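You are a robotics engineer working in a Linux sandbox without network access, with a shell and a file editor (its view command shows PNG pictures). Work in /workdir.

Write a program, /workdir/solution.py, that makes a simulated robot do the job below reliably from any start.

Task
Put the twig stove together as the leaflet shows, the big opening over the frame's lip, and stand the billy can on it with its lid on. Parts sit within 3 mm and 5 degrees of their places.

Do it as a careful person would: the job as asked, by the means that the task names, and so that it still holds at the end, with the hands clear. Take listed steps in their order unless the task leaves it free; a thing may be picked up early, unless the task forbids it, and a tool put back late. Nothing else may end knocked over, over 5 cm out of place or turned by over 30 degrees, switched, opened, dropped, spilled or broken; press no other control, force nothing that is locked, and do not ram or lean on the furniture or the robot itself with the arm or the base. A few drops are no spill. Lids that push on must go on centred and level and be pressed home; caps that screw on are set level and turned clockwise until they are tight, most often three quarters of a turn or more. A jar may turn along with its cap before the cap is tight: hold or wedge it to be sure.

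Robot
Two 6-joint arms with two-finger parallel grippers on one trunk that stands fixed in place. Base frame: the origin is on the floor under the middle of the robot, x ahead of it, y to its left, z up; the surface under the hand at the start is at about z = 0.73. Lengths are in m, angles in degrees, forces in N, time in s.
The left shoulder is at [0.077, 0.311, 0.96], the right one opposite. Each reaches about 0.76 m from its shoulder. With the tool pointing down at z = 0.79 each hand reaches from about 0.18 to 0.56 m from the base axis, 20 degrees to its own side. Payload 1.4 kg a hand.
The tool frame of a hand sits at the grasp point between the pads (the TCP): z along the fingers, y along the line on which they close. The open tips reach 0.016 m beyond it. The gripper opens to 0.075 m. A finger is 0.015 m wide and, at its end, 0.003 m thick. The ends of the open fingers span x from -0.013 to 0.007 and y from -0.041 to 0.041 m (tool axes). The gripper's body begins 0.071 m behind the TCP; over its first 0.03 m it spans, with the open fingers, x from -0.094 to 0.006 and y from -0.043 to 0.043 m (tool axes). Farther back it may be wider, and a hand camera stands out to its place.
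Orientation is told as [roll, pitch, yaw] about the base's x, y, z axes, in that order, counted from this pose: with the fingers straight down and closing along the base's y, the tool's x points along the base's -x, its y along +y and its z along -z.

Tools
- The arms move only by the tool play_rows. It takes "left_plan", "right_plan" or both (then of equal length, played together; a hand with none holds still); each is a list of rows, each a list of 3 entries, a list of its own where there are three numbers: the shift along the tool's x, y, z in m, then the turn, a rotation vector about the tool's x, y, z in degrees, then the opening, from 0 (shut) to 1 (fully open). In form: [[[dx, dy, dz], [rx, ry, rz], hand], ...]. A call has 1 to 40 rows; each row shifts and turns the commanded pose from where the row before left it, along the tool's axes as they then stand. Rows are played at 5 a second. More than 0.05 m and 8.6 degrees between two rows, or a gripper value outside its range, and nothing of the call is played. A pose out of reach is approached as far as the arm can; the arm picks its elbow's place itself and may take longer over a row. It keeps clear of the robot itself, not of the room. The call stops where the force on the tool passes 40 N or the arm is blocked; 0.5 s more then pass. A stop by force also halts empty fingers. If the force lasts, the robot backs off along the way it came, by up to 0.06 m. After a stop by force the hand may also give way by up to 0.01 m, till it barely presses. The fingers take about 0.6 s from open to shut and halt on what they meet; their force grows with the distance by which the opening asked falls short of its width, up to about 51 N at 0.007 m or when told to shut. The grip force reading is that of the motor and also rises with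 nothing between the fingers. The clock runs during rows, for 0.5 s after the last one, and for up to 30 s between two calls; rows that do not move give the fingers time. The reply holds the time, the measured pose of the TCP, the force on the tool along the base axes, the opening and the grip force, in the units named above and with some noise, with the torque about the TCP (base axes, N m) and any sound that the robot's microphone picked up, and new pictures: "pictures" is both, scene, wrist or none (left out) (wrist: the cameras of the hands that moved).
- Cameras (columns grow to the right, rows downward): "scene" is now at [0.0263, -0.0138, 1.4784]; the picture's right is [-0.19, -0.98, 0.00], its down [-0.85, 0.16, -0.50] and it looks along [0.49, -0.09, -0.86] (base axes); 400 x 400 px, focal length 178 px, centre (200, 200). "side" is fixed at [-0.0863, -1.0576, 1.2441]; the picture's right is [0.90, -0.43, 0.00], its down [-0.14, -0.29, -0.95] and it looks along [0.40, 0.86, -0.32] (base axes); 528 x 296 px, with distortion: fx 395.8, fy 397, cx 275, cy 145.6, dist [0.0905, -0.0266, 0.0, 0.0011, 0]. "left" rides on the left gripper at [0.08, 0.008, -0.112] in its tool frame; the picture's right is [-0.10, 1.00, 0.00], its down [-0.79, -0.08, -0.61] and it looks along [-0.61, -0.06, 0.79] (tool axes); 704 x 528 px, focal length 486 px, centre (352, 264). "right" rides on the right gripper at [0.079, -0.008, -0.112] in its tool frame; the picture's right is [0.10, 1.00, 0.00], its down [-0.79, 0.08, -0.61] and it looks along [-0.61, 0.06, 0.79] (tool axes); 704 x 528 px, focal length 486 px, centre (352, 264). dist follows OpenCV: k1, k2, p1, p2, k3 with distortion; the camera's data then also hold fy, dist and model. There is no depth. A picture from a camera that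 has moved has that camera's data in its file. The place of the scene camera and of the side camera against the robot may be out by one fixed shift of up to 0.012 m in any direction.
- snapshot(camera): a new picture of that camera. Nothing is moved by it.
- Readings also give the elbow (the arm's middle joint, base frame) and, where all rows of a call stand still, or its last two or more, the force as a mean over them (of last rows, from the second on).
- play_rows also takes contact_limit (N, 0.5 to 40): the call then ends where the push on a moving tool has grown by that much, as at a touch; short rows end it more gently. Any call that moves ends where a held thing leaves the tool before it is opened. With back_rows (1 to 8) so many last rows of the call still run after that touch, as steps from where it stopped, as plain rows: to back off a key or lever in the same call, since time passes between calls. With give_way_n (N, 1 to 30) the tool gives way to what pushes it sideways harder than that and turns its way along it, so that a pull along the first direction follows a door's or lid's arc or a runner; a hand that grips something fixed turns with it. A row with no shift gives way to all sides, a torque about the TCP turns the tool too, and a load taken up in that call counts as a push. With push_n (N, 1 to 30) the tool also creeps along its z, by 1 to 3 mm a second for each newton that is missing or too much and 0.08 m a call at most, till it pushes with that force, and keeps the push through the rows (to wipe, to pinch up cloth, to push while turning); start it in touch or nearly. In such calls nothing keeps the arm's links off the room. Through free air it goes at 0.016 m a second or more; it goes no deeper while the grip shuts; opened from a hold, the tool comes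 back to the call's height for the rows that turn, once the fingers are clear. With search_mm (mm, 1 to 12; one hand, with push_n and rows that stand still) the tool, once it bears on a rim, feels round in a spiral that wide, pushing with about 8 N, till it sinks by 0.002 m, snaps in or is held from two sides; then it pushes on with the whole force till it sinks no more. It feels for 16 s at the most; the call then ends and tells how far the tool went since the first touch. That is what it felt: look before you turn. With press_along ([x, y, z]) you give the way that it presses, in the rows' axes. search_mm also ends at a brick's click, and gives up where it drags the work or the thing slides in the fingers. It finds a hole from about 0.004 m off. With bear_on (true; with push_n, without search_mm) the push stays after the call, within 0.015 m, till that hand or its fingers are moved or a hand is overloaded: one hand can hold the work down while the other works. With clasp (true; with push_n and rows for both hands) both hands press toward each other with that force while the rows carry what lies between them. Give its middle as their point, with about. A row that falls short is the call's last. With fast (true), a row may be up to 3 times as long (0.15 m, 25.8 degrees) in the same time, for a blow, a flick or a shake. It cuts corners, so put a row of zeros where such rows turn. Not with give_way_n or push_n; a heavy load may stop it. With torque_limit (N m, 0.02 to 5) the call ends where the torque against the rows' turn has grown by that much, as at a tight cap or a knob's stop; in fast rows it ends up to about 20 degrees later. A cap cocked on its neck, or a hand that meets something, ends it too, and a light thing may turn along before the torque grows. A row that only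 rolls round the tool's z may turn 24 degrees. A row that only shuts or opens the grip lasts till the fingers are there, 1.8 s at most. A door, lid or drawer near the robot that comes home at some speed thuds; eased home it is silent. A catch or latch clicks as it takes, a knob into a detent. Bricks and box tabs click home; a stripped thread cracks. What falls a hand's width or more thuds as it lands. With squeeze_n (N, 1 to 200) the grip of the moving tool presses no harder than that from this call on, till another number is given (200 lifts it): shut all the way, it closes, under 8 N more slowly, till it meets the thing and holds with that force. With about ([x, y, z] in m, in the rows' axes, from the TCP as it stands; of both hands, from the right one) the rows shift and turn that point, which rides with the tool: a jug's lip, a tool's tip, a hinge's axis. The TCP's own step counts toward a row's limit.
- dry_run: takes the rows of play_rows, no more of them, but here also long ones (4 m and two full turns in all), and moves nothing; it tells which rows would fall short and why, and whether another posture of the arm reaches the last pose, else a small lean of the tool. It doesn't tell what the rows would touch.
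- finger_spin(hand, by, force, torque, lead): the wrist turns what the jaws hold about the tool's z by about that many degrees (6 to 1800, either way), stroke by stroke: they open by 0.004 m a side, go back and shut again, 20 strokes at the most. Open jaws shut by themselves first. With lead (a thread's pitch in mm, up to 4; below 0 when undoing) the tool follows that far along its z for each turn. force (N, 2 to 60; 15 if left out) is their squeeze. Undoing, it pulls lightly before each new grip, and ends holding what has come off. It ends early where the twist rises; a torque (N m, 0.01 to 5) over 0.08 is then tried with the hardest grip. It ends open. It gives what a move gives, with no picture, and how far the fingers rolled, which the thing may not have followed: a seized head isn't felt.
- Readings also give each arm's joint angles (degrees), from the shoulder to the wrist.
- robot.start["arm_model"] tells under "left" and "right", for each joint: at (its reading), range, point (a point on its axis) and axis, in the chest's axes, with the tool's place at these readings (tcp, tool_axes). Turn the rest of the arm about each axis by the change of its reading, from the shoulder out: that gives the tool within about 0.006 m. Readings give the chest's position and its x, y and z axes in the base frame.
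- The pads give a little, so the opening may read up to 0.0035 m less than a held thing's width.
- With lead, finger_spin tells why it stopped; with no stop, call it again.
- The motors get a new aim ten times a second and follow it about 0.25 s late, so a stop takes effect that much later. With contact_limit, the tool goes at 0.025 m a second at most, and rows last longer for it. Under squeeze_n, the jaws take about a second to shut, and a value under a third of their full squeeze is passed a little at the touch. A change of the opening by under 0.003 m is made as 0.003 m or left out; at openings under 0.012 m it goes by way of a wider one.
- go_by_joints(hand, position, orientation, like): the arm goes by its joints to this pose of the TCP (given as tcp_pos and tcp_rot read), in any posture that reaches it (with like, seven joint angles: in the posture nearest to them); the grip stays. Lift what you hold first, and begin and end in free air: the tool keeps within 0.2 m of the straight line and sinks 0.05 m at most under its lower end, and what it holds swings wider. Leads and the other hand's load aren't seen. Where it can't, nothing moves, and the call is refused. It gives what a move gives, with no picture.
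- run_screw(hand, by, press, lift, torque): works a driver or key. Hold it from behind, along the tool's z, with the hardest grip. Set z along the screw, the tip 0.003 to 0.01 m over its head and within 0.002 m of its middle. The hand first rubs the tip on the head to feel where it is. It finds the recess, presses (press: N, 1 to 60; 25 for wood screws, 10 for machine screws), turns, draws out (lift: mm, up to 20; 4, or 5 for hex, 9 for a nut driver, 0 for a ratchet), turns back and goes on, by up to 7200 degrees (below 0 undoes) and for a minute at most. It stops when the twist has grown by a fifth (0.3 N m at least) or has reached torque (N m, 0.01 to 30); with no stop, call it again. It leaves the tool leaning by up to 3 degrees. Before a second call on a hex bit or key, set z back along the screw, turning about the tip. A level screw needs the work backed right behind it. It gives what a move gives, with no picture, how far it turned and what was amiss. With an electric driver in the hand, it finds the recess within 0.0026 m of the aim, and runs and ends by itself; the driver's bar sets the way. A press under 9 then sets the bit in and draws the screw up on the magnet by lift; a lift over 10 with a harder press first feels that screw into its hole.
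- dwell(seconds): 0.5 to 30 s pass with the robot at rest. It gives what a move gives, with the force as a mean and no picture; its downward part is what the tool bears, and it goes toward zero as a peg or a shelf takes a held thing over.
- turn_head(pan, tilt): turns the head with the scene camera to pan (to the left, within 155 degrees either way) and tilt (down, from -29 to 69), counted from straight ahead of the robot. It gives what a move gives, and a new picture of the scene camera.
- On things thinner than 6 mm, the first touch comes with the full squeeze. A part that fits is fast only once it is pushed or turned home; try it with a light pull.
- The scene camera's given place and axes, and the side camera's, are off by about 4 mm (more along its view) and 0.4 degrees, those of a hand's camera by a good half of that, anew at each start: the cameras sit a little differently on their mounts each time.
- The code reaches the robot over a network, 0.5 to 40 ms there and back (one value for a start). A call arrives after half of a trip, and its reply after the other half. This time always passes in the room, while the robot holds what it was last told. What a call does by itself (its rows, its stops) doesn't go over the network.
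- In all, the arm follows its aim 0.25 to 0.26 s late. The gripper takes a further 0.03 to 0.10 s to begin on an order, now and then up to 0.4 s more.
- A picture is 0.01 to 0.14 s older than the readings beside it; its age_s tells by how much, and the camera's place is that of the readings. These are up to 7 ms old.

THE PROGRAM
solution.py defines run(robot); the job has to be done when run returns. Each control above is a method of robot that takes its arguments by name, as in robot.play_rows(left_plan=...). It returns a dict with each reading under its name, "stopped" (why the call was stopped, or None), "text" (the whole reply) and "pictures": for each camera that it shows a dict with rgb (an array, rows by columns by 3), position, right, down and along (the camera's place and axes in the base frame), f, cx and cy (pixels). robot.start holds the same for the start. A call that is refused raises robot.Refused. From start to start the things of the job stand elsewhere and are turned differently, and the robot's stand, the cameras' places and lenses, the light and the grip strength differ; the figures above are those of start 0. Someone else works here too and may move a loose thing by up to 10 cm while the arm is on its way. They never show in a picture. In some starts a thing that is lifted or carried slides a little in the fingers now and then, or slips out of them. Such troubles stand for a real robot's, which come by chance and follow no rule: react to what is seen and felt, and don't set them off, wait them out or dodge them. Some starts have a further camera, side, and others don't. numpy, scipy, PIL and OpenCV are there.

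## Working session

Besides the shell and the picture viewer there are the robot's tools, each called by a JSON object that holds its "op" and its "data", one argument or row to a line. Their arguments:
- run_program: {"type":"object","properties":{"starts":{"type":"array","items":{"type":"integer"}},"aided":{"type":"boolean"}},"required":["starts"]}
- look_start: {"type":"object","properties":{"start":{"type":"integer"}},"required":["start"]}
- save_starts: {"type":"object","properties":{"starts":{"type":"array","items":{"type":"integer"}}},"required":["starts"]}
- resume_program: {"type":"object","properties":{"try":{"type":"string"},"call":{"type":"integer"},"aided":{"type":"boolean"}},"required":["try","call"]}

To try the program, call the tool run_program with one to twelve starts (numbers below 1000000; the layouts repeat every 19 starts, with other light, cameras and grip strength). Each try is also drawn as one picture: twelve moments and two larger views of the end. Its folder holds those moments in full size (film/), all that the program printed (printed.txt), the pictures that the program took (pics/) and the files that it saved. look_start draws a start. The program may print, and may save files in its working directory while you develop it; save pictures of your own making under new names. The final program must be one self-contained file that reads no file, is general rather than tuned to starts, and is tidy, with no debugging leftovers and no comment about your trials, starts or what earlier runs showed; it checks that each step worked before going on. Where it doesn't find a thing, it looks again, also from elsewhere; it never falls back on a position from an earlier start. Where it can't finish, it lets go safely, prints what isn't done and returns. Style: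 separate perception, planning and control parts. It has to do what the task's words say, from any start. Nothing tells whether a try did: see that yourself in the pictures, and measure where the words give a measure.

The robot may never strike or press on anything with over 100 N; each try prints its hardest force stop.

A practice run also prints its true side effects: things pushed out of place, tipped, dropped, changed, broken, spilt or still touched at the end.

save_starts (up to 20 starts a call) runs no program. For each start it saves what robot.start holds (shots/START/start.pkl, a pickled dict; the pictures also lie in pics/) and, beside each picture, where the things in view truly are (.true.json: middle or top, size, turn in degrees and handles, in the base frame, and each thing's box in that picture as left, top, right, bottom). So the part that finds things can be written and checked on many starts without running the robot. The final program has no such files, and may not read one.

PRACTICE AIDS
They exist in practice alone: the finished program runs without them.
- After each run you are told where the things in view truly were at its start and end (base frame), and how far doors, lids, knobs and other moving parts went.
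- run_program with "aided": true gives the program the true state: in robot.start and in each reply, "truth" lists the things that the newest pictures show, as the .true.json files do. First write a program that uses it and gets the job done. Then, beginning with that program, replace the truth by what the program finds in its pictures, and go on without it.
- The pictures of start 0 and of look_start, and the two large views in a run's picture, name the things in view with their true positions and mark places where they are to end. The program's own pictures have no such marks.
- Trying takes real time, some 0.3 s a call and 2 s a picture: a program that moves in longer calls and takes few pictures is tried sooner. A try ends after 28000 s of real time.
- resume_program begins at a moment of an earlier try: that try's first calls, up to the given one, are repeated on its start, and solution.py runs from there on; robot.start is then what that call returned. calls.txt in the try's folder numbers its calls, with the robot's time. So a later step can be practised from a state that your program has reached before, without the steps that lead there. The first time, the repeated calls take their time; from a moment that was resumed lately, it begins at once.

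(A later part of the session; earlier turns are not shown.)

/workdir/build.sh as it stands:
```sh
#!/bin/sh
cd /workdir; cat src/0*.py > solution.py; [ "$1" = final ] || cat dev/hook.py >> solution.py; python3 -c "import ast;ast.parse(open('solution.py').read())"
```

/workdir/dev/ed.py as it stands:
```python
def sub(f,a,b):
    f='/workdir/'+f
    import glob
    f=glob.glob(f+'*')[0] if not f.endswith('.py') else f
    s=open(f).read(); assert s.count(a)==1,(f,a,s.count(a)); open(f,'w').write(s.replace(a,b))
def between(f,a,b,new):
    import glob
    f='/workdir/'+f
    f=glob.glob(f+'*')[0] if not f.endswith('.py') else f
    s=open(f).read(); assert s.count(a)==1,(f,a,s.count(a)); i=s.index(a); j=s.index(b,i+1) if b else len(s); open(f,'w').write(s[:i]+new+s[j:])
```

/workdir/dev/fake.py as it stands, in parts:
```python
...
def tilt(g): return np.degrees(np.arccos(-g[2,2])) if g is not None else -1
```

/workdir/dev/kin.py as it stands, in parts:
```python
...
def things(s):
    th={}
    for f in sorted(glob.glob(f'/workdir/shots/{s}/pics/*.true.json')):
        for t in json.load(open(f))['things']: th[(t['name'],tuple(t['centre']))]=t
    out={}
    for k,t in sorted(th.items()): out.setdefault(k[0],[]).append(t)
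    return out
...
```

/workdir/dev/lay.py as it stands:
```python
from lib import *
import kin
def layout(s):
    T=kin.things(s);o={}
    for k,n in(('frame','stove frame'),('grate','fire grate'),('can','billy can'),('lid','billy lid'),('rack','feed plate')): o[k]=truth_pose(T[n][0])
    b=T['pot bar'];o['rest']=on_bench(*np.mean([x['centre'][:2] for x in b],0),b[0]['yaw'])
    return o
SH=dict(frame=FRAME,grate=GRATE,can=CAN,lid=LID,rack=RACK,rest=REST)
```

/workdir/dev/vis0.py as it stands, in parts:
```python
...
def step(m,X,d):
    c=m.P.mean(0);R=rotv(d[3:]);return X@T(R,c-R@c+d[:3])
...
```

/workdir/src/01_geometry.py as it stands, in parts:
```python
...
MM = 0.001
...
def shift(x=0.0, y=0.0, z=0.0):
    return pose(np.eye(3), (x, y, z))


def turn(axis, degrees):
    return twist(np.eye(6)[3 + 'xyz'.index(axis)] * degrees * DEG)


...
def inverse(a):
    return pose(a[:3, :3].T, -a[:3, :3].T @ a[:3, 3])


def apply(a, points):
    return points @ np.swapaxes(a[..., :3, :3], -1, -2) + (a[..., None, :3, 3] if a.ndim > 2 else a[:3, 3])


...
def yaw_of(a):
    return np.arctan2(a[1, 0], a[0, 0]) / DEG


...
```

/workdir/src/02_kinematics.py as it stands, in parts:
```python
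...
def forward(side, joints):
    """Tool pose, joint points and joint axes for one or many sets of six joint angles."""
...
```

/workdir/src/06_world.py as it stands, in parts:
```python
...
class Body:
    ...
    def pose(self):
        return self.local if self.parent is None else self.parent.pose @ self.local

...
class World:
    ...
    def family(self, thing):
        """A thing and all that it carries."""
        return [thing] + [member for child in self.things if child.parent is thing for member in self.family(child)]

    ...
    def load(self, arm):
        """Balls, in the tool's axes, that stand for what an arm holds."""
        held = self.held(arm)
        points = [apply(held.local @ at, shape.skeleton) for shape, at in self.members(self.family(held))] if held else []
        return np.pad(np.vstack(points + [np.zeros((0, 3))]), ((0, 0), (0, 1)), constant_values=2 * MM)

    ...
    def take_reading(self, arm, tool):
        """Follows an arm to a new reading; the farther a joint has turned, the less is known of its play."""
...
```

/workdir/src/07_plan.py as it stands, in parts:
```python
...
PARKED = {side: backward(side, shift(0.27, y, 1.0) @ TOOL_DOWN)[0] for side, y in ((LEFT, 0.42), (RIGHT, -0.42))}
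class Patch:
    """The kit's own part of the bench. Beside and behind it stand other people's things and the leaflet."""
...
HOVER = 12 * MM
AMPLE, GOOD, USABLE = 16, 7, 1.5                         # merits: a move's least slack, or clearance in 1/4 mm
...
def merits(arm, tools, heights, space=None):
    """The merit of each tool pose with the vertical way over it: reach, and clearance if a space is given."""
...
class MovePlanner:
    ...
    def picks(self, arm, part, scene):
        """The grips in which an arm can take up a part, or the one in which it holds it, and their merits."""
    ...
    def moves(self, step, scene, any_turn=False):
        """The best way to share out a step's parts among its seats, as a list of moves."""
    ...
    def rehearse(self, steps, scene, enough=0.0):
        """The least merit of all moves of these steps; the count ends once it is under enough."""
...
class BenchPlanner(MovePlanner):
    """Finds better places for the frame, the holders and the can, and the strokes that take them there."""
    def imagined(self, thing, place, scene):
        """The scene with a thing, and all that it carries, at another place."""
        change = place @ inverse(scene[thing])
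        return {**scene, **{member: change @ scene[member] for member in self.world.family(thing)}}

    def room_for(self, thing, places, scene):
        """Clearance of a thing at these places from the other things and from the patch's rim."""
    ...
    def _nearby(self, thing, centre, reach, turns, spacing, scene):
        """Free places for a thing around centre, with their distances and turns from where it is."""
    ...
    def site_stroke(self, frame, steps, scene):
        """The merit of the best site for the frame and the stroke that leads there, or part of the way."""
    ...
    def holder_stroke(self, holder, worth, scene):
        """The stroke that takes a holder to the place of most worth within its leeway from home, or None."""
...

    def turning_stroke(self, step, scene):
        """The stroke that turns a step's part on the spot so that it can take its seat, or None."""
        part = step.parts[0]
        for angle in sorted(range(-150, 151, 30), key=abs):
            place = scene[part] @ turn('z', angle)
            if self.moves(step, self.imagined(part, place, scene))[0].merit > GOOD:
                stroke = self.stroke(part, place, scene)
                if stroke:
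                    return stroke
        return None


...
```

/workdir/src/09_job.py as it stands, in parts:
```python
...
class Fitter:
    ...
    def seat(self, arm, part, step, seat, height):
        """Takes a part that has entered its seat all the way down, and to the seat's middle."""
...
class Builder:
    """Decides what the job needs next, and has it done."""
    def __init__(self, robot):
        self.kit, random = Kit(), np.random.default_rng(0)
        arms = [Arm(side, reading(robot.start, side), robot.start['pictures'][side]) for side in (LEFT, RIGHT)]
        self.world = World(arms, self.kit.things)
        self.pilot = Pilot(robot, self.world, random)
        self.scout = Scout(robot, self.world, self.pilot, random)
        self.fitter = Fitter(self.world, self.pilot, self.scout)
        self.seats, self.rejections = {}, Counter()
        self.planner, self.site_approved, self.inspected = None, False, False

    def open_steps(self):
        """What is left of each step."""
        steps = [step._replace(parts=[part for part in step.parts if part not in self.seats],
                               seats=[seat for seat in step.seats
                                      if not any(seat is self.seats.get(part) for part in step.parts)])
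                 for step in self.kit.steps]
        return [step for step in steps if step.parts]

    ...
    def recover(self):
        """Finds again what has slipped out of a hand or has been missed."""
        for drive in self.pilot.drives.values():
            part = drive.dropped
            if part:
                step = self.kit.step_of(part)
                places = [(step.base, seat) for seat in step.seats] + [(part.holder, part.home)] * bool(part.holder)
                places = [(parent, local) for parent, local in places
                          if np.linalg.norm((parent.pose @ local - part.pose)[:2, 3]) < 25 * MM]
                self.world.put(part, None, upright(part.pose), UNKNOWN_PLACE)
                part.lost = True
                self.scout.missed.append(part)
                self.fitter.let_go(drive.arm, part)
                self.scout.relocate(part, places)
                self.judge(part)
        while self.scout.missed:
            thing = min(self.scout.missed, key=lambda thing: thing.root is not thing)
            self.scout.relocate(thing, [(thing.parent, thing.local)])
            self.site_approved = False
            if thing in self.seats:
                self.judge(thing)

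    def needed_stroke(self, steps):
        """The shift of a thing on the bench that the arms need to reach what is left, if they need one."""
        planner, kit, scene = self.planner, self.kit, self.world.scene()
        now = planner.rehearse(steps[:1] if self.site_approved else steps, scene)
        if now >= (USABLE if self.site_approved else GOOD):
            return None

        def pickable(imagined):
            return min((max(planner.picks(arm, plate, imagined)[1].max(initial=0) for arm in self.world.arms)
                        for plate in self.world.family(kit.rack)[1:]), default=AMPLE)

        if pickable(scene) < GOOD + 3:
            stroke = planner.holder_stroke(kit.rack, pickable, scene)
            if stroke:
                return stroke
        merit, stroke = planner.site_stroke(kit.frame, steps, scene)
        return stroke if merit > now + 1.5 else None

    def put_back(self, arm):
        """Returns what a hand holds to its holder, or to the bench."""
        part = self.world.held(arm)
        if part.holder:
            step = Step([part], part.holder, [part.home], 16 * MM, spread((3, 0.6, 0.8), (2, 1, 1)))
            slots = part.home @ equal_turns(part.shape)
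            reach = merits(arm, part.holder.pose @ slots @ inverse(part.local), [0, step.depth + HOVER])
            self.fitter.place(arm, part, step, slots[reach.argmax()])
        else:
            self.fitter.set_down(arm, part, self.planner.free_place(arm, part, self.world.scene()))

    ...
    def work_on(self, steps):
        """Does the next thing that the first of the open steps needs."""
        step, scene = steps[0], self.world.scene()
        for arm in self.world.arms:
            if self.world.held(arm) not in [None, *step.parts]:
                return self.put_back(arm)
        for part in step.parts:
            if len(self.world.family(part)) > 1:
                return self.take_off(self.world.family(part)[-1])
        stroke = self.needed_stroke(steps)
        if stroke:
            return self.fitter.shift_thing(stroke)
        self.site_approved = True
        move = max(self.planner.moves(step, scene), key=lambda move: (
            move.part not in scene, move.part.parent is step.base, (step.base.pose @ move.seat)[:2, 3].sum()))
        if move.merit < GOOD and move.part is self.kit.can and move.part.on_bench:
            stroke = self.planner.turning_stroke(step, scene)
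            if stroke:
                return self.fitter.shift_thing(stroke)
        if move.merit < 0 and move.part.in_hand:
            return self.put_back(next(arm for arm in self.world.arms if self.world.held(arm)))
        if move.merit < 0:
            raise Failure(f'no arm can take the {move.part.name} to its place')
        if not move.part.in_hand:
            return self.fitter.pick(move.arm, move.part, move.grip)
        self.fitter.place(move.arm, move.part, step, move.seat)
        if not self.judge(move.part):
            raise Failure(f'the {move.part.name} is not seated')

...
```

```bash
cd /workdir/dev; export OMP_NUM_THREADS=1; python3 - <<'E'
from ed import *
between('src/09',"    def needed_stroke(self","    def put_back",'''    def needed_stroke(self, steps):
        """The shift of a thing on the bench that the arms need to reach what is left, if they need one.

        While the frame is without plates it is easily moved, so then its site has to suit all steps well.
        """
        planner, kit, scene = self.planner, self.kit, self.world.scene()
        early = len(self.world.family(kit.frame)) <= 2 and not any(part.in_hand for part in steps[0].parts)
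        if planner.rehearse(steps if early else steps[:1], scene) >= (GOOD if early else USABLE):
            return None

        def pickable(imagined):
            return min((max(planner.picks(arm, plate, imagined)[1].max(initial=0) for arm in self.world.arms)
                        for plate in self.world.family(kit.rack)[1:]), default=AMPLE)

        stroke = planner.holder_stroke(kit.rack, pickable, scene) if pickable(scene) < GOOD + 3 else None
        if stroke:
            return stroke
        for ahead in (steps, steps[:1]):
            now = planner.rehearse(ahead, scene)
            merit, stroke = planner.site_stroke(kit.frame, ahead, scene) if now < GOOD else (now, None)
            if max(merit, now) > USABLE:
                return stroke if merit > now + 1.5 else None
        return None

''')
sub('src/09',"        self.site_approved = True\n","")
sub('src/09',"            self.site_approved = False\n","")
sub('src/09',"self.planner, self.site_approved, self.inspected = None, False, False","self.planner, self.inspected = None, False")
E
cat > dry.py <<'E'
"""dry.py SEED LAYOUT... : the builder's decisions with a teleporting fitter; SEED>0 moves one thing by 5-10 cm"""
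from fake import *
class R: start=pickle.load(open('/workdir/shots/0/start.pkl','rb'))
class Tele:
    def __init__(s,B): s.W=B.world;s.o=[];s.B=B
    def pick(s,arm,part,grip): part.parent,part.local=arm.tool,inverse(grip);s.o.append(f'{part.name[0]}{arm.side[0].upper()}{tilt(grip):.0f}')
    def place(s,arm,part,step,seat):
        m=merits(arm,(step.base.pose@seat@inverse(part.local))[None],[0,step.depth+HOVER])[0];s.o[-1]+='/%.0f'%m;part.parent,part.local=step.base,seat
    def set_down(s,arm,part,place): part.parent,part.local=None,place;s.o.append('down')
    def shift_thing(s,k): s.o.append('[%s %s d%.0f r%.0f%s]'%(k.thing.name,k.arm.side[0],np.linalg.norm((k.goal-k.thing.pose)[:2,3])/MM,yaw_of(inverse(k.thing.pose)@k.goal),' carry'*(k.lift>0)));k.thing.local=k.goal@shift(*rng.normal(size=2)*3*MM)@turn('z',rng.normal()*3)
seed=int(sys.argv[1])
for s in map(int,sys.argv[2:]):
    rng=np.random.default_rng(seed*100+s);t0=time.time();o=layout(s);B=Builder(R);K=B.kit
    for k,t in dict(frame=K.frame,can=K.can,lid=K.lid,rack=K.rack,rest=K.rest,grate=K.things[5]).items(): t.local=t.home=o[k];t.lost=False
    for a in B.world.arms: B.world.take_reading(a,forward(a.side,PARKED[a.side]).tool)
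    B.pilot.patch=Patch([apply(t.pose,t.shape.skeleton)[:,:2] for t in K.things[:6]],min(t['centre'][1] for t in kin.things(s)['flower head'])-.04)
    B.planner=BenchPlanner(B.world,B.pilot.patch);B.fitter=F=Tele(B)
    if seed:
        t=[K.frame,K.can,K.lid,K.things[5],K.frame][rng.integers(5)]
        for _ in range(200):
            a=rng.uniform(0,7);p=shift(*rng.uniform(.05,.1)*np.array([np.cos(a),np.sin(a)]))@t.pose
            if B.planner.room_for(t,p[None],B.world.scene())[0]>8*MM: F.o.append(f'<{t.name} to {p[:2,3].round(2)}>');t.local=p;break
    try:
        for n in range(40):
            if not B.open_steps(): F.o.append('DONE');break
            B.work_on(B.open_steps())
    except Failure as f: F.o.append('FAIL '+str(f))
    print(s,*F.o,'%.0fs'%(time.time()-t0),flush=True)
E
python3 dry.py 0 0 1 2 3 4 5 6 7 8 9 > /tmp/a0.txt 2>&1 & python3 dry.py 0 10 11 12 13 14 15 16 17 18 > /tmp/a1.txt 2>&1; wait; cat /tmp/a0.txt /tmp/a1.txt
```

```text
0 [frame l d70 r-10] gL28/16 vL43/16 vL20/16 vL43/11 fL20/16 pL36/16 pL20/16 bR28/16 lR36/16 DONE 16s
1 [frame r d84 r40] gR28/16 vL36/16 vR36/16 vR36/15 fR28/16 pL36/16 pL36/16 [billy can r d0 r-60] bR28/16 lR36/16 DONE 18s
2 [plate holder l d28 r20] [frame l d168 r0] gL20/16 vL28/16 vL10/16 vL28/16 fL10/16 pL20/16 pL20/16 [billy can r d0 r30] bR36/16 lR36/16 DONE 22s
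3 [frame l d17 r20] gL28/16 vL36/15 vL20/16 vL43/12 fL20/16 pL28/16 pL20/16 [billy can r d0 r-60] bR50/16 lR43/16 DONE 19s
4 [plate holder l d36 r10] gL10/16 vL10/16 vL28/16 vL28/16 fL43/16 pL20/16 pL20/15 bR43/16 lL28/16 DONE 8s
5 [plate holder l d36 r20] [frame r d107 r-20] gL28/16 vL20/16 vL43/16 vL20/16 fL36/16 pL28/16 pL20/16 [billy can r d0 r-60] bR43/16 lR43/16 DONE 22s
6 [plate holder l d13 r0] [frame r d12 r30] gR28/16 vL43/16 vR43/16 vR43/16 fL36/14 pL43/16 pL43/16 bR28/16 lR36/16 DONE 17s
7 [frame l d91 r-30] gR20/15 vL36/16 vL36/16 vL36/12 fL10/16 pL10/16 pL50/16 bR28/16 lR28/16 DONE 16s
8 gL20/16 vL56/12 vL20/16 vL20/16 fL20/16 pL28/15 pL10/16 [billy can r d0 r60] bR43/16 lL36/16 DONE 4s
9 gL28/15 vL56/16 vL56/16 vL56/9 fL28/16 pL43/13 pL28/16 bR36/16 lR36/16 DONE 2s
10 [frame l d38 r0] gL36/16 vL43/13 vL43/16 vL36/15 fR28/16 pR36/16 pR28/16 bR36/16 lR36/16 DONE 16s
11 [frame r d0 r-20] gR28/16 vL28/16 vR50/14 vR36/16 fR28/16 pR36/16 pR20/15 bR28/16 lR36/16 DONE 20s
12 [frame r d129 r-10] gL20/16 vL28/16 vL10/16 vL36/14 fL10/16 pL20/16 pL10/16 bR20/16 lR28/16 DONE 19s
13 gR28/16 vL36/14 vR56/16 vR56/9 fR36/16 pR43/16 pR20/16 bR28/16 lR36/16 DONE 3s
14 [plate holder l d28 r10] [frame r d80 r10] gR28/16 vL28/16 vL20/16 vL36/16 fL10/15 pL20/16 pL10/16 bR28/16 lR36/16 DONE 25s
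15 [frame r d254 r70 carry] gR10/16 vL43/16 vL20/16 vL28/16 fR43/16 pL28/16 pL43/16 bR36/16 lR20/16 DONE 15s
16 [plate holder l d28 r10] [frame l d111 r40] [frame l d12 r-10] gR36/5 [frame l d0 r80] vL50/16 vL50/10 vL28/16 fL50/15 pL28/14 pL43/16 FAIL no arm can take the billy can to its place 104s
17 [frame r d43 r-10] gR20/16 vR36/16 vL28/16 vL36/16 fL20/16 pL20/16 pR20/16 bR20/16 lR28/16 DONE 16s
18 [frame l d68 r30] gL20/16 vL20/16 vL28/16 vL8/5 fL50/10 pL36/16 pL20/16 bR43/16 lL43/16 DONE 55s
```

```bash
cd /workdir/dev; export OMP_NUM_THREADS=1; python3 - <<'E'
from ed import *
between('src/07',"    def turning_stroke(self","\n\n# =====",'''    def part_stroke(self, step, now, scene):
        """The stroke that turns or shifts a step's part so that it can take its seat better than now, or None."""
        part = step.parts[0]
        turns = np.arange(-150, 151, 30) if part.shape.symmetry else [0]
        places, distance, turned = self._nearby(part, scene[part], 0.2, turns, 40 * MM, scene)
        best = (now + 1.5, None)
        for k in np.argsort(20 * distance + 0.01 * turned)[:250]:
            merit = self.moves(step, self.imagined(part, places[k], scene))[0].merit
            stroke = self.stroke(part, places[k], scene) if merit > max(best[0], USABLE) else None
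            if stroke:
                best = (merit + 1.5, stroke)
                if merit > GOOD + 2:
                    break
        return best[1]
''')
sub('src/09','''        if move.merit < GOOD and move.part is self.kit.can and move.part.on_bench:
            stroke = self.planner.turning_stroke(step, scene)
''','''        if move.merit < GOOD and move.part.on_bench:
            stroke = self.planner.part_stroke(step, move.merit, scene)
''')
E
python3 dry.py 0 16 5 1 > /tmp/a0.txt 2>&1 & python3 dry.py 0 18 2 3 8 > /tmp/a1.txt 2>&1; wait; cat /tmp/a0.txt /tmp/a1.txt; cd ..; ./build.sh
```

```text
16 [plate holder l d28 r10] [frame l d111 r40] [frame l d12 r-10] gR36/5 [frame l d0 r80] vL50/16 vL50/10 vL28/16 fL50/15 pL28/14 pL43/16 [billy can r d57 r60] bR56/16 lR50/16 DONE 107s
5 [plate holder l d36 r20] [frame r d107 r-20] gL28/16 vL20/16 vL43/16 vL20/16 fL36/16 pL28/16 pL20/16 [billy can r d0 r-60] bR43/16 lR43/16 DONE 24s
1 [frame r d84 r40] gR28/16 vL36/16 vR36/16 vR36/15 fR28/16 pL36/16 pL36/16 [billy can r d0 r-60] bR28/16 lR36/16 DONE 21s
18 [frame l d68 r30] gL20/16 vL20/16 vL28/16 vL8/5 fL50/10 pL36/16 pL20/16 bR43/16 lL43/16 DONE 49s
2 [plate holder l d28 r20] [frame l d168 r0] gL20/16 vL28/16 vL10/16 vL28/16 fL10/16 pL20/16 pL20/16 [billy can r d0 r30] bR36/16 lR36/16 DONE 24s
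3 [frame l d17 r20] gL28/16 vL36/15 vL20/16 vL43/12 fL20/16 pL28/16 pL20/16 [billy can r d0 r-60] bR50/16 lR43/16 DONE 14s
8 gL20/16 vL56/12 vL20/16 vL20/16 fL20/16 pL28/15 pL10/16 [billy can r d0 r60] bR43/16 lL36/16 DONE 5s
```

{"op": "run_program", "data": {
  "starts": [0,2,15,1],
  "aided": true
}}

```text
start 0: the program ran to its end; ended at 2178 s after 1421 calls; force stops 0; side effects: none; picture: runs/016_start0/film.png
truly, at the start (base frame, m): stove frame middle [0.543, -0.038, 0.78], turned -68.0 degrees; fire grate middle [0.346, -0.157, 0.749], turned -138.0 degrees; feed plate middle [0.433, 0.131, 0.786], turned -72.0 degrees; vent plate middle [0.48, 0.147, 0.786], turned -72.0 degrees; vent plate middle [0.528, 0.162, 0.786], turned -72.0 degrees; vent plate middle [0.575, 0.178, 0.786], turned -72.0 degrees; pot bar middle [0.3, 0.054, 0.747], turned -101.0 degrees; pot bar middle [0.341, 0.046, 0.747], turned -101.0 degrees; billy can middle [0.528, -0.247, 0.764], turned -173.0 degrees; billy lid middle [0.383, -0.311, 0.745], turned -171.0 degrees; flower head middle [0.307, 0.475, 0.738], turned -86.0 degrees; flower head middle [0.307, 0.41, 0.738], turned -95.0 degrees; flower head middle [0.37, 0.475, 0.738], turned 93.0 degrees; flower head middle [0.37, 0.41, 0.738], turned -86.0 degrees; flower head middle [0.433, 0.475, 0.738], turned -95.0 degrees; bar rest middle [0.32, 0.05, 0.738], turned -101.0 degrees
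truly, at the end (base frame, m): stove frame middle [0.482, 0.001, 0.78], turned -78.0 degrees; fire grate middle [0.498, 0.006, 0.761], turned -78.0 degrees; feed plate middle [0.449, -0.005, 0.792], turned -78.0 degrees; vent plate middle [0.511, -0.046, 0.792], turned 12.0 degrees; vent plate middle [0.551, 0.015, 0.792], turned -78.0 degrees; vent plate middle [0.489, 0.056, 0.792], turned 12.0 degrees; pot bar middle [0.523, 0.009, 0.843], turned -78.0 degrees; pot bar middle [0.475, -0.002, 0.843], turned -78.0 degrees; billy can middle [0.497, -0.016, 0.892], turned -79.0 degrees; billy lid middle [0.372, -0.19, 0.745], turned 119.0 degrees; bar rest middle [0.311, 0.053, 0.738], turned -101.0 degrees; plate holder middle [0.498, 0.158, 0.741], turned -72.0 degrees; stove leaflet middle [0.797, -0.11, 0.863], turned -95.0 degrees
.87n195 d0.2,0.0 | lid:0.70n148 d0.8,0.3
2940    #308 r frame*:0.65n181 d0.7,0.1 | can:0.74n157 d0.5,0.2 | lid:0.68n119 d0.2,0.2 | holder:1.00n45 d1.1,0.1
2941    descend to 8: -1.0,-1.0/-5
2941    = err [-1.  -1.   6.4] [-0.2 -0.1 -0. ] TRUE [-1.  -1.7  5. ] yaw 11 tilt 1
2941   lower right lid billy can at[ 0.  0. 63.] -4.0 4.0
2954    descend to -4: 0.3,1.0/3 0.3,0.7/2 -0.6,2.0/6 -1.7,5.1/9 -3.0,4.8/13 -2.6,5.0/17 -0.8,1.9/21
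2955    #309 l frame*:0.73n1303 d0.1,0.0 | can:0.75n136 d2.6,1.0 | lid:0.65n149 d0.8,0.5
2955    = err [1.3 0.  0.1] [ 0.8  1.  -0. ] TRUE [ 0.1 -0.8 -2. ] yaw 12 tilt 0
2955   bed True [ 1.  -0.1  0.3]
2960   bed True [ 0.4 -0.   0.1]
2962   #310 l frame*:0.68n1438 d0.1,0.0 | can:0.33/0.56n138 (-35.1) | lid:0.66n166 d9.1,0.1
2966   #311 r frame*:0.61/0.63n231 d1.3,0.2 | can:0.59/0.48n46 d2.4,0.5 | lid:0.74n148 d0.9,0.5 | holder:1.00n50 d2.2,0.2
Trying again: the billy can is not where it was.
2966  relocate billy can 
2971   #312 l frame*:0.66n1538 d0.8,0.1 | can:0.59/0.78n282 d9.4,8.2 | holder:1.00n57 d1.2,0.2 | rest:0.90n105 d0.5,0.0
2971  pick left lid tilt28
2971   grasp left lid tilt28
2971    hover left tilt29 30.0 586.7
2976    #313 l frame*:0.63n144 d3.3,0.3 | lid:0.85n94 d5.3,0.9
2979    settle 2 moves -> 0.6
2980    #314 l frame*:0.48/0.47n240 d1.2,0.1 | lid:0.72n128 d2.2,0.2
2981    settle 1 moves -> 1.2
2983    width 18.5
2986   #315 l lid:0.76n119 d0.8,1.1 | frame*:0.59/0.59n167 d1.4,0.1
2987  leave
2987   put_back left
2987    hover left tilt29 12.0 0.0
2992     TEXT t: 2178.0 / left_tcp_pos: [0.35, -0.217, 0.8202] / left_tcp_rot: [-0.1, -33.1, -40.9] / left_contact_force: [0.2, -2.0, 0.8] / left_moment: [0.0, -0.01, 0.03] / left_grip_width: 0.0 / left_grip_force: 34.1 / left_joint angles: [62.6, 62.5, 0.0, 49.2, 37.1, 101.5, 18.4] / left_elbow: [0.1769, 0.074, 1.082] / right_tcp_pos: [0.2665, -0.415, 0.9972] / right_tcp_rot: [1.0, 1.1, -2.7] / right_contact_force: [0.7, -0.9, 0.3] / right_moment: [-0.02, -0.03, -0.01] / right_grip_width: 0.0444 / right_grip_force: 0.0 / right_joint angles: [-25.3, 2.3, 0.0, 98.6, 80.5, 89.5, -22.6] / right_elbow: [0.0869, -0.3131, 1.2241] / left joints al
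2992     !! stopped in row 24 (left hand): the held thing left the tool; the commanded pose is now the measured one ['heard: thud']
Could not tidy up: the left arm was stopped (stopped in row 24 (left hand): the held thing left the tool; the commanded pose is now the measured one).
Not done; not in place: billy can, lid.
2992  end

start 2: the program ran to its end; ended at 1983 s after 1232 calls; force stops 0; side effects: none; picture: runs/016_start2/film.png
truly, at the start (base frame, m): stove frame middle [0.602, 0.02, 0.78], turned -77.0 degrees; fire grate middle [0.387, -0.097, 0.749], turned -93.0 degrees; feed plate middle [0.483, 0.241, 0.786], turned -76.0 degrees; vent plate middle [0.531, 0.253, 0.786], turned -76.0 degrees; vent plate middle [0.58, 0.265, 0.786], turned -76.0 degrees; vent plate middle [0.628, 0.277, 0.786], turned -76.0 degrees; pot bar middle [0.362, 0.162, 0.747], turned -89.0 degrees; pot bar middle [0.404, 0.163, 0.747], turned -89.0 degrees; billy can middle [0.522, -0.181, 0.764], turned 103.0 degrees; billy lid middle [0.368, -0.251, 0.745], turned -112.0 degrees; bar rest middle [0.383, 0.162, 0.738], turned -89.0 degrees; flower head middle [0.357, 0.46, 0.738], turned -95.0 degrees; plate holder middle [0.558, 0.26, 0.741], turned -76.0 degrees; flower head middle [0.42, 0.46, 0.738], turned -86.0 degrees; flower head middle [0.483, 0.46, 0.738], turned 93.0 degrees; drier end middle [0.592, 0.442, 0.828], turned -90.0 degrees
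truly, at the end (base frame, m): stove frame middle [0.488, 0.052, 0.78], turned -75.0 degrees; fire grate middle [0.506, 0.056, 0.761], turned -75.0 degrees; feed plate middle [0.455, 0.044, 0.792], turned -75.0 degrees; vent plate middle [0.555, 0.07, 0.792], turned -75.0 degrees; vent plate middle [0.519, 0.007, 0.792], turned 15.0 degrees; vent plate middle [0.492, 0.107, 0.792], turned 15.0 degrees; pot bar middle [0.53, 0.063, 0.843], turned -75.0 degrees; pot bar middle [0.481, 0.051, 0.843], turned -75.0 degrees; billy can middle [0.508, 0.038, 0.892], turned -75.0 degrees; billy lid middle [0.503, 0.059, 0.934], turned -127.0 degrees; flower head middle [0.357, 0.46, 0.738], turned -95.0 degrees; flower head middle [0.357, 0.525, 0.738], turned -86.0 degrees; flower head middle [0.42, 0.46, 0.738], turned -86.0 degrees; flower head middle [0.42, 0.525, 0.738], turned 93.0 degrees; flower head middle [0.483, 0.46, 0.738], turned 93.0 degrees; flower head middle [0.483, 0.525, 0.738], turned -95.0 degrees
d:0.82n112 d0.1,0.0
2627    #277 r frame*:0.79n910 d0.1,0.0 | can:0.80n223 d0.4,0.1 | lid:0.77n149 d0.6,0.1 | holder:0.95n124 d0.1,0.0 | rest:0.98n60 d0.1,0.0
2630    descend to 8: -0.7,0.5/-1 -0.3,0.3/0
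2630    = err [-0.3  0.3  8.1] [-0. -0. -0.] TRUE [-1.  -0.2  6. ] yaw 68 tilt 0
2630   lower left lid billy can at[ 0.  0. 63.] -4.0 4.0
2645    descend to -4: -0.1,0.5/4 0.7,-0.0/3 0.5,-0.1/3 1.6,-0.5/7 1.6,-0.7/11 1.9,-1.6/15 1.9,-0.6/18
2647    #278 r frame*:0.73n823 d0.2,0.0 | can:0.82n132 d1.2,0.1 | lid:0.64n149 d1.1,0.7 | holder:0.92n127 d0.4,0.0 | rest:0.97n61 d0.2,0.0
2647    = err [ 0.9 -0.1 -0.9] [-0.1 -0.2 -0. ] TRUE [ 0.9  0.4 -2. ] yaw 68 tilt 0
2647   bed True [ 0.8 -0.2 -0.7]
2654   bed True [ 0.3 -0.1 -0.2]
2656   #279 l frame*:0.68n188 d1.8,0.2 | can:0.79n51 d0.5,0.3 | lid:0.69n136 d1.1,0.3
2658   #280 r frame*:0.75n994 d0.1,0.0 | can:0.76n135 d1.1,0.1 | lid:0.71n165 d0.1,0.1 | holder:0.94n124 d0.6,0.1 | rest:0.97n61 d0.5,0.1
2658   = err [-0.7  0.4 -0.6] [-0.   0.2  0. ] TRUE [-0.   1.2 -2. ] yaw 68 tilt 0
2658  inspect
2664   bed True [-1.6 -1.2  0. ]
2664   bed True [-0.4  0.2 -0.2]
2666   #281 l frame*:0.76n1230 d0.8,0.1 | frame:0.90n362 d0.2,0.1 | can:0.93n81 d0.8,0.5 | lid:0.87n71 d0.5,0.4 | holder:0.96n113 d0.3,0.0
2668   #282 r frame*:0.78n1595 d1.6,0.2 | frame:0.85n478 d0.8,0.1 | can:0.88n151 d0.6,0.1 | lid:0.76n166 d0.8,0.3 | holder:0.88n103 d0.4,0.1 | rest:0.93n165 d0.1,0.0
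2670   #283 l frame*:0.78n1221 d0.0,0.0 | frame:0.88n364 d0.0,0.0 | can:0.94n94 d0.2,0.1 | lid:0.88n71 d0.0,0.0 | holder:0.97n113 d0.1,0.0
2673   #284 r frame*:0.80n1599 d0.0,0.0 | frame:0.85n478 d0.0,0.0 | can:0.88n151 d0.2,0.0 | lid:0.74n166 d0.3,0.1 | holder:0.86n103 d0.1,0.0 | rest:0.93n165 d0.1,0.0
2673   = err [-1.  -0.7  0.7] [-0.1 -0.2 -0.1] TRUE [0.8 0.4 0.2] yaw 0 tilt 0
2673   = err [ 0.1 -0.2  0. ] [-0.2 -0.1 -0. ] TRUE [0.  0.6 0. ] yaw 0 tilt 0
2673   = err [ 0.6 -0.2 -0.2] [-0.1 -0.  -0.2] TRUE [-0.1 -0.1  0. ] yaw 0 tilt 0
2673   = err [-0.1  0.   0.1] [-0.1 -0.1 -0. ] TRUE [0.3 0.5 0. ] yaw 0 tilt 0
2673   = err [ 0.  -0.3 -0.2] [-0.1 -0.3  0. ] TRUE [-0.8  0.1  0. ] yaw 0 tilt 0
2673   = err [0.4 0.1 0.1] [-0.4  0.1  0.1] TRUE [0.2 1.4 0. ] yaw 0 tilt 13
2673   = err [ 0.4  0.5 -0.2] [-0.  -0.  -0.1] TRUE [-0.8 -1.   0. ] yaw 0 tilt 13
2673   = err [-1.5 -2.   0. ] [-0.1 -0.5 -0.3] TRUE [-1.8 -2.3  0. ] yaw 0 tilt 0
2673   = err [-0.2 -0.1 -0.3] [ 0.6  0.1 -0. ] TRUE [-1.1  0.6 -2. ] yaw -52 tilt 0
2673  leave
The stove is built.
2678  end

start 15: the program ran to its end; ended at 868 s after 289 calls; force stops 0; side effects: none; picture: runs/016_start15/film.png
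truly, at the start (base frame, m): stove frame middle [0.64, -0.028, 0.78], turned -71.0 degrees; fire grate middle [0.543, -0.188, 0.749], turned -83.0 degrees; feed plate middle [0.409, 0.166, 0.786], turned -73.0 degrees; vent plate middle [0.456, 0.181, 0.786], turned -73.0 degrees; vent plate middle [0.504, 0.195, 0.786], turned -73.0 degrees; vent plate middle [0.552, 0.21, 0.786], turned -73.0 degrees; pot bar middle [0.456, 0.008, 0.747], turned -98.0 degrees; pot bar middle [0.497, 0.003, 0.747], turned -98.0 degrees; billy can middle [0.662, -0.198, 0.764], turned -89.0 degrees; billy lid middle [0.397, -0.282, 0.745], turned 20.0 degrees; flower head middle [0.407, 0.475, 0.738], turned -86.0 degrees; flower head middle [0.407, 0.41, 0.738], turned -95.0 degrees; bar rest middle [0.476, 0.005, 0.738], turned -98.0 degrees; flower head middle [0.47, 0.475, 0.738], turned 93.0 degrees; flower head middle [0.47, 0.41, 0.738], turned -86.0 degrees; cell tray middle [0.455, 0.615, 0.739], turned -92.0 degrees
truly, at the end (base frame, m): stove frame middle [0.591, -0.054, 0.78], turned -74.0 degrees; fire grate middle [0.543, -0.188, 0.749], turned -83.0 degrees; feed plate middle [0.409, 0.166, 0.786], turned -73.0 degrees; vent plate middle [0.456, 0.181, 0.786], turned -73.0 degrees; vent plate middle [0.504, 0.195, 0.786], turned -73.0 degrees; vent plate middle [0.552, 0.21, 0.786], turned -73.0 degrees; pot bar middle [0.455, 0.008, 0.747], turned -97.0 degrees; pot bar middle [0.497, 0.003, 0.747], turned -97.0 degrees; billy can middle [0.662, -0.198, 0.764], turned -89.0 degrees; billy lid middle [0.397, -0.282, 0.745], turned 20.0 degrees; flower head middle [0.47, 0.41, 0.738], turned -86.0 degrees; flower head middle [0.47, 0.475, 0.738], turned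 93.0 degrees; flower head middle [0.533, 0.475, 0.738], turned -95.0 degrees; cell tray middle [0.455, 0.615, 0.739], turned -92.0 degrees; drier end middle [0.642, 0.448, 0.828], turned 90.0 degrees; drier end middle [0.642, 0.392, 0.828], turned -90.0 degrees
0.1 | holder*:0.90n122 d0.2,0.0
 694    settle 6 moves -> 1.3
Trying again: the fingers did not get round the frame.
 698  relocate frame 
 702   #46 r frame:0.86n803 d1.1,0.2 | can:0.93n129 d0.6,0.1 | rest*:0.89n94 d0.5,0.0 | grate:0.78n375 d0.2,0.0
 723  shift_thing frame by right/frame m14 d[-192.  -84.] r70 lift 0.085
 723   grasp right frame tilt28
 723    hover right tilt28 66.0 533.3
 735    #47 r frame:0.95n491 d0.7,0.1 | can:0.92n101 d0.2,0.0 | holder*:0.85n41 d0.2,0.0
 737    settle 3 moves -> 1.3
 738    #48 r frame:0.95n638 d1.6,0.1 | can:0.96n77 d0.1,0.0 | holder*:0.89n109 d0.0,0.0
 739    settle 1 moves -> 1.0
Trying again: the fingers did not get round the frame.
 743  relocate frame 
 747   #49 r frame:0.84n799 d1.9,0.1 | can:0.88n152 d0.9,0.1 | rest*:0.86n172 d0.2,0.0 | grate:0.84n104 d0.4,0.0
 766  shift_thing frame by right/frame m14 d[-192.  -84.] r70 lift 0.085
 766   grasp right frame tilt28
 766    hover right tilt28 66.0 533.3
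 778    #50 r frame:0.95n445 d1.4,0.2 | can:0.93n87 d0.1,0.0 | holder*:0.89n45 d0.2,0.0
 782    settle 4 moves -> 1.1
 784    #51 r frame:0.91n636 d0.9,0.1 | can:0.78n70 d1.2,0.2 | holder*:0.88n114 d0.2,0.0
Trying again: the fingers did not get round the frame.
 788  relocate frame 
 793   #52 r frame:0.82n800 d0.8,0.2 | can:0.95n90 d0.8,0.1 | holder*:0.86n169 d0.2,0.0 | rest*:0.89n120 d0.2,0.0 | grate:0.94n480 d0.2,0.0
 817  shift_thing frame by right/frame m14 d[-192.  -84.] r70 lift 0.085
 817   grasp right frame tilt28
 817    hover right tilt28 66.0 533.3
 831    #53 r frame:0.95n440 d0.8,0.1 | can:0.95n78 d0.6,0.1 | holder*:0.91n42 d0.1,0.0
 835    settle 5 moves -> 1.1
 837    #54 r frame:0.92n639 d1.2,0.2 | can:0.88n71 d0.6,0.2 | holder*:0.89n116 d0.2,0.0
Trying again: the fingers did not get round the frame.
 841  relocate frame 
 846   #55 r frame:0.90n799 d0.7,0.1 | can:0.91n112 d0.3,0.0 | holder*:0.88n36 d0.2,0.0 | rest*:0.89n164 d0.1,0.0 | grate:0.81n147 d0.4,0.0
 869  shift_thing frame by right/frame m14 d[-192.  -84.] r70 lift 0.085
 869   grasp right frame tilt28
 869    hover right tilt28 66.0 533.3
 883    #56 r frame:0.92n537 d0.6,0.1 | can:0.96n108 d0.1,0.0
 886    settle 3 moves -> 1.0
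 887    #57 r frame:0.94n628 d1.9,0.2 | can:0.95n77 d0.1,0.0 | holder*:0.90n105 d0.1,0.0
 888    settle 1 moves -> 1.4
Trying again: the fingers did not get round the frame.
 892  leave
Not done; not in place: grate, vent plate, vent plate, vent plate, feed plate, pot bar, pot bar, billy can, lid.
 894  end

start 1: the program ran to its end; ended at 2001 s after 1255 calls; force stops 0; side effects: none; picture: runs/016_start1/film.png
truly, at the start (base frame, m): stove frame middle [0.602, -0.042, 0.78], turned -71.0 degrees; fire grate middle [0.372, -0.22, 0.749], turned -97.0 degrees; feed plate middle [0.381, 0.174, 0.786], turned -106.0 degrees; vent plate middle [0.429, 0.161, 0.786], turned -106.0 degrees; vent plate middle [0.477, 0.147, 0.786], turned -106.0 degrees; vent plate middle [0.525, 0.134, 0.786], turned -106.0 degrees; pot bar middle [0.365, -0.094, 0.747], turned -58.0 degrees; pot bar middle [0.4, -0.072, 0.747], turned -58.0 degrees; billy can middle [0.541, -0.258, 0.764], turned 110.0 degrees; billy lid middle [0.365, -0.361, 0.745], turned -128.0 degrees; flower head middle [0.357, 0.425, 0.738], turned -86.0 degrees; bar rest middle [0.383, -0.083, 0.738], turned -58.0 degrees; flower head middle [0.357, 0.36, 0.738], turned -95.0 degrees; flower head middle [0.42, 0.425, 0.738], turned 93.0 degrees; flower head middle [0.42, 0.36, 0.738], turned -86.0 degrees; cell tray middle [0.405, 0.565, 0.739], turned -92.0 degrees
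truly, at the end (base frame, m): stove frame middle [0.539, -0.083, 0.78], turned -112.0 degrees; fire grate middle [0.556, -0.089, 0.761], turned -112.0 degrees; feed plate middle [0.507, -0.071, 0.792], turned -112.0 degrees; vent plate middle [0.536, -0.138, 0.792], turned 158.0 degrees; vent plate middle [0.603, -0.11, 0.792], turned -112.0 degrees; vent plate middle [0.576, -0.042, 0.792], turned -22.0 degrees; pot bar middle [0.579, -0.097, 0.843], turned 68.0 degrees; pot bar middle [0.533, -0.079, 0.843], turned 68.0 degrees; billy can middle [0.546, -0.108, 0.892], turned -112.0 degrees; billy lid middle [0.553, -0.089, 0.934], turned 90.0 degrees; flower head middle [0.357, 0.425, 0.738], turned -86.0 degrees; flower head middle [0.357, 0.36, 0.738], turned -95.0 degrees; flower head middle [0.42, 0.425, 0.738], turned 93.0 degrees; cell tray middle [0.405, 0.565, 0.739], turned -92.0 degrees; flower head middle [0.483, 0.36, 0.738], turned 93.0 degrees; drier end middle [0.592, 0.398, 0.828], turned 90.0 degrees
oves -> 2.8
2749   descend to 2: 0.8,0.6/-2
2749   lower right lid billy can at[ 0.  0. 63.] -4.0 4.0
2761    descend to -4: 0.2,-1.0/3 -0.5,-1.3/7 0.3,-1.3/10 0.2,-1.2/14 0.7,-1.4/18 0.4,-0.9/22
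2763    #275 l frame*:0.76n1397 d0.1,0.0 | can:0.87n109 d0.9,0.3 | lid:0.68n156 d0.4,0.2 | rest:0.86n83 d0.3,0.0
2767    #276 r frame*:0.80n110 d0.6,0.1 | can:0.89n67 d0.9,0.2 | lid:0.72n99 d1.3,1.1 | holder:0.96n122 d1.2,0.1
2767    = err [ 1.1 -1.5 -0.8] [ 0.3  0.  -0. ] TRUE [-0.2 -0.2 -2. ] yaw -38 tilt 0
2767   bed True [ 0.9 -1.1 -0.5]
2773   settle 2 moves -> 1.3
2777   descend to 2: -0.1,0.6/-4 0.5,-0.6/-1 -0.4,0.0/1 0.2,0.9/-1
2777   lower right lid billy can at[ 0.  0. 63.] -4.0 4.0
2785    descend to -4: -0.2,-0.6/4 0.2,-0.8/7 -0.3,-0.9/11 0.3,-1.0/15 0.5,-1.7/18
2787    #277 l frame*:0.75n1401 d0.2,0.0 | can:0.77n126 d0.7,0.2 | lid:0.66n155 d0.8,0.2 | rest:0.88n83 d0.3,0.0
2787    = err [ 0.5 -0.9 -0.2] [-0.4  0.2  0. ] TRUE [ 0.6 -0.9 -2. ] yaw -38 tilt 0
2787   bed True [ 0.4 -0.8 -0.3]
2792   bed True [ 0.1 -0.3 -0.1]
2793   #278 l frame*:0.72n1582 d0.2,0.0 | can:0.73n137 d0.5,1.4 | lid:0.77n171 d0.8,1.1 | rest:0.88n83 d0.1,0.0
2793   = err [-0.1  0.2 -0. ] [ 0.2 -0.8  0. ] TRUE [ 0.4  0.5 -2. ] yaw -38 tilt 0
2793  inspect
2803   bed True [ 1.6 -0.9 -0.2]
2803   bed True [-0.   0.1 -0. ]
2805   #279 l frame*:0.71n1173 d1.3,0.1 | frame:0.80n429 d0.5,0.1 | can:0.81n166 d0.9,0.5 | lid:0.73n84 d2.0,1.6
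2807   #280 r frame*:0.68n962 d1.2,0.1 | frame:0.80n247 d0.9,0.2 | can:0.84n156 d1.9,0.5
2809   #281 l frame*:0.71n1128 d0.0,0.0 | frame:0.80n433 d0.0,0.0 | can:0.78n133 d0.1,0.2 | lid:0.77n81 d0.4,0.3
2810   #282 r frame*:0.64n972 d0.0,0.0 | frame:0.78n247 d0.2,0.0 | can:0.87n154 d0.2,0.3
2810   = err [ 1.  -1.   0.8] [-0.2  0.1  0.1] TRUE [-0.8  0.   0.2] yaw 0 tilt 0
2810   = err [ 0.1 -0.2 -0.2] [ 0.  -0.1 -0.1] TRUE [-0.9  0.1  0. ] yaw 0 tilt 0
2810   = err [-0.1 -0.3  0.3] [ 0.3  0.1 -0.1] TRUE [-1.1  0.5  0. ] yaw 0 tilt 0
2810   = err [-0.3 -0.2 -0.1] [-0.1 -0.1 -0. ] TRUE [-0.2 -0.1  0. ] yaw 0 tilt 0
2810   = err [-0.1 -0.2  0. ] [0.  0.  0.1] TRUE [ 0.9 -0.2  0. ] yaw 0 tilt 0
2810   = err [-0.1  0.5  0.6] [ 0.3 -0.3 -0. ] TRUE [-2.   0.3  0. ] yaw 0 tilt 0
2810   = err [-0.4  0.1 -0.1] [ 0.7  0.1 -0. ] TRUE [-1.5 -1.1  0. ] yaw 0 tilt 13
2810   = err [ 0.  -2.   0.2] [ 0.6 -0.4  0.7] TRUE [ 0.1 -2.1  0. ] yaw 0 tilt 0
2810   = err [-0.9  0.5 -1.8] [ 0.1 -2.2  0. ] TRUE [ 0.3 -0.6 -2. ] yaw 22 tilt 0
2811  leave
The stove is built.
2816  end
```

```bash
cd /workdir/runs; cat > ../dev/s.sh <<'E'
#!/bin/sh
# short log
grep -E "^Try|^Not|^Could|^The|!!|TRUE move|^ *[0-9]+  (pick|place|shift_thing|relocate|put_back|inspect|leave|find|end)|^ *[0-9]+   = err|Traceback|Error|width" /workdir/runs/$1/printed.txt | cut -c1-${2:-150} | awk '/= err/{l=$0;next} {if(l)print l; l=""; print}'
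E
chmod +x ../dev/s.sh; ../dev/s.sh 016_start0 | grep -v width
```

```text
   4  find frame
  17  find lid
  21  find billy can
  32  find plate holder
  43  find bar rest
  49  find grate
 101  shift_thing frame by right/frame m15 d[-60.  36.] r-10 lift 0.0
 130   TRUE move of stove frame [-46.  29.   0.] -80.0
 134   TRUE move of stove frame [-5.  4.  0.] -79.0
 135   TRUE move of stove frame [-7.  5.  0.] -79.0
 140  relocate frame 
 145  pick left grate tilt28
 161  place left grate  at[ 0.  0. 12.]
 391   = err [-1.1 -2.   0.6] [-0.  -0.1 -0. ] TRUE [-0.9 -2.2  0.2] yaw 0 tilt 0
Trying again: the grate is not seated.
 392  pick left grate tilt28
 409  place left grate  at[ 0.  0. 12.]
 563   = err [1.9 0.7 0.6] [-0.2  0.   0. ] TRUE [2.3 0.1 0.2] yaw 0 tilt 0
 564  pick left vent plate tilt43
 589  place left vent plate  at[ 0. 52. 12.]
 718   = err [ 0.5  0.  -0. ] [-0.1  0.   0.1] TRUE [0.7 0.4 0. ] yaw 0 tilt 0
 719  pick left vent plate tilt20
Trying again: the fingers did not get round the vent plate.
 733  relocate vent plate 
 738  pick left vent plate tilt20
 757  place left vent plate  at[-52.   0.  12.]
Trying again: the vent plate does not go down.
 878  place left vent plate  at[-52.   0.  12.]
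 987   = err [-0.1  0.  -0.1] [ 0.1 -0.1 -0.1] TRUE [-0.7  0.6  0. ] yaw 0 tilt 0
 987  pick left vent plate tilt43
1002   TRUE move of plate holder [-3.  1.  0.] -72.0
1004  place left vent plate  at[52. -0. 12.]
1110   = err [ 0.2 -0.1  0.1] [-0.1  0.1 -0.1] TRUE [-0.4  0.2  0. ] yaw 0 tilt 0
1110  pick left feed plate tilt20
1129   TRUE move of plate holder [-3.  1.  0.] -72.0
1131  place left feed plate  at[  0. -52.  12.]
1227   = err [ 0.1 -0.1  0.1] [-0.2 -0.1 -0.2] TRUE [-1.   0.5  0. ] yaw 0 tilt 0
1228  pick left pot bar tilt36
1242   TRUE move of bar rest [-5.  2.  0.] -101.0
1244  place left pot bar  at[  0.  24. 104.]
1546   = err [ 1.7 -0.  -0.2] [-0.9  0.1  0.2] TRUE [1.5 0.8 0. ] yaw 0 tilt 0
1546  pick left pot bar tilt20
1564   TRUE move of bar rest [-6.  2.  0.] -101.0
1565  place left pot bar  at[  0. -24. 104.]
1665   = err [-0.5 -0.  -0.2] [-0.1 -0.1 -0. ] TRUE [-0.7  0.3  0. ] yaw 0 tilt 0
1666  pick right billy can tilt28
1684  place right billy can  at[  0.   0. 128.]
1814   = err [ 3.7 -8.5 -0. ] [ 0.1  0.1 -0.1] TRUE [ 2.7 -9.3  0. ] yaw -1 tilt 0
Trying again: the billy can is not seated.
1814  pick left billy can tilt28
1838  place left billy can  at[  0.   0. 128.]
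1957   = err [-3.4 -6.1  0.8] [ 0.3 -0.3 -0.6] TRUE [-4.7 -5.7  0. ] yaw -1 tilt 0
Trying again: the billy can is not seated.
1958  pick left billy can tilt28
1971  place left billy can  at[  0.   0. 128.]
1977    TEXT t: 1346.7 / left_tcp_pos: [0.5091, 0.0384, 0.9766] / left_tcp_rot: [2.3, -33.1, -16.0] / left_contact_force: [-0.1, 0.1, 0.0] / left_mean
1977    !! stopped in row 5 (left hand): the held thing left the tool; the commanded pose is now the measured one []
Trying again: the left arm was stopped (stopped in row 5 (left hand): the held thing left the tool; the commanded pose is now the measured one).
1980  relocate billy can 
1987  pick left billy can tilt28
2003  place left billy can  at[  0.   0. 128.]
2160   = err [ 0.2 -0.8 -0.2] [ 0.2 -0.2 -0. ] TRUE [ 0.5 -1.   0. ] yaw 0 tilt 0
2161  pick right lid tilt36
2174  place right lid  at[ 0.  0. 63.]
2292   = err [ 0.6 -0.6 -0.4] [ 0.5  0.6 -0. ] TRUE [ 0.6  0.2 -2. ] yaw 10 tilt 0
2292  inspect
2317   = err [ 1.  -0.  -0.5] [ 0.7  0.1 -0. ] TRUE [ 0.1  0.6 -2. ] yaw 70 tilt 0
2317  pick left lid tilt28
2335  put_back left
2353  pick left billy can tilt28
2368  place left billy can  at[  0.   0. 128.]
2554   = err [-1.  -2.1  0.4] [ 0.8 -0.5 -0.5] TRUE [-3.1 -2.9  0. ] yaw -1 tilt 0
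2554  pick left lid tilt36
Trying again: the fingers did not get round the lid.
2570  relocate lid 
2573  pick left lid tilt36
2584  place left lid  at[ 0.  0. 63.]
2638   = err [ 0.   0.4 -1.1] [-0.2  0.3  0. ] TRUE [ 1.3  1.  -2. ] yaw 10 tilt 0
2638  inspect
2659   = err [ 0.7  0.1 -0.7] [-0.6  0.7  0. ] TRUE [ 1.3  1.  -2. ] yaw 10 tilt 0
2659  pick left lid tilt36
2672  put_back left
2708  pick left billy can tilt28
2734  place left billy can  at[  0.   0. 128.]
2885   = err [-0.8  1.3  0.3] [ 0.  -0.1 -2. ] TRUE [-1.2  1.5  0. ] yaw -3 tilt 0
2885  pick right lid tilt36
2898  relocate frame 
2905  relocate plate holder 
2913  place right lid  at[ 0.  0. 63.]
Trying again: the billy can is not where it was.
2966  relocate billy can 
2971  pick left lid tilt28
2987  leave
2992     TEXT t: 2178.0 / left_tcp_pos: [0.35, -0.217, 0.8202] / left_tcp_rot: [-0.1, -33.1, -40.9] / left_contact_force: [0.2, -2.0, 0.8] / left_mome
2992     !! stopped in row 24 (left hand): the held thing left the tool; the commanded pose is now the measured one ['heard: thud']
Could not tidy up: the left arm was stopped (stopped in row 24 (left hand): the held thing left the tool; the commanded pose is now the measured one).
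Not done; not in place: billy can, lid.
2992  end
```

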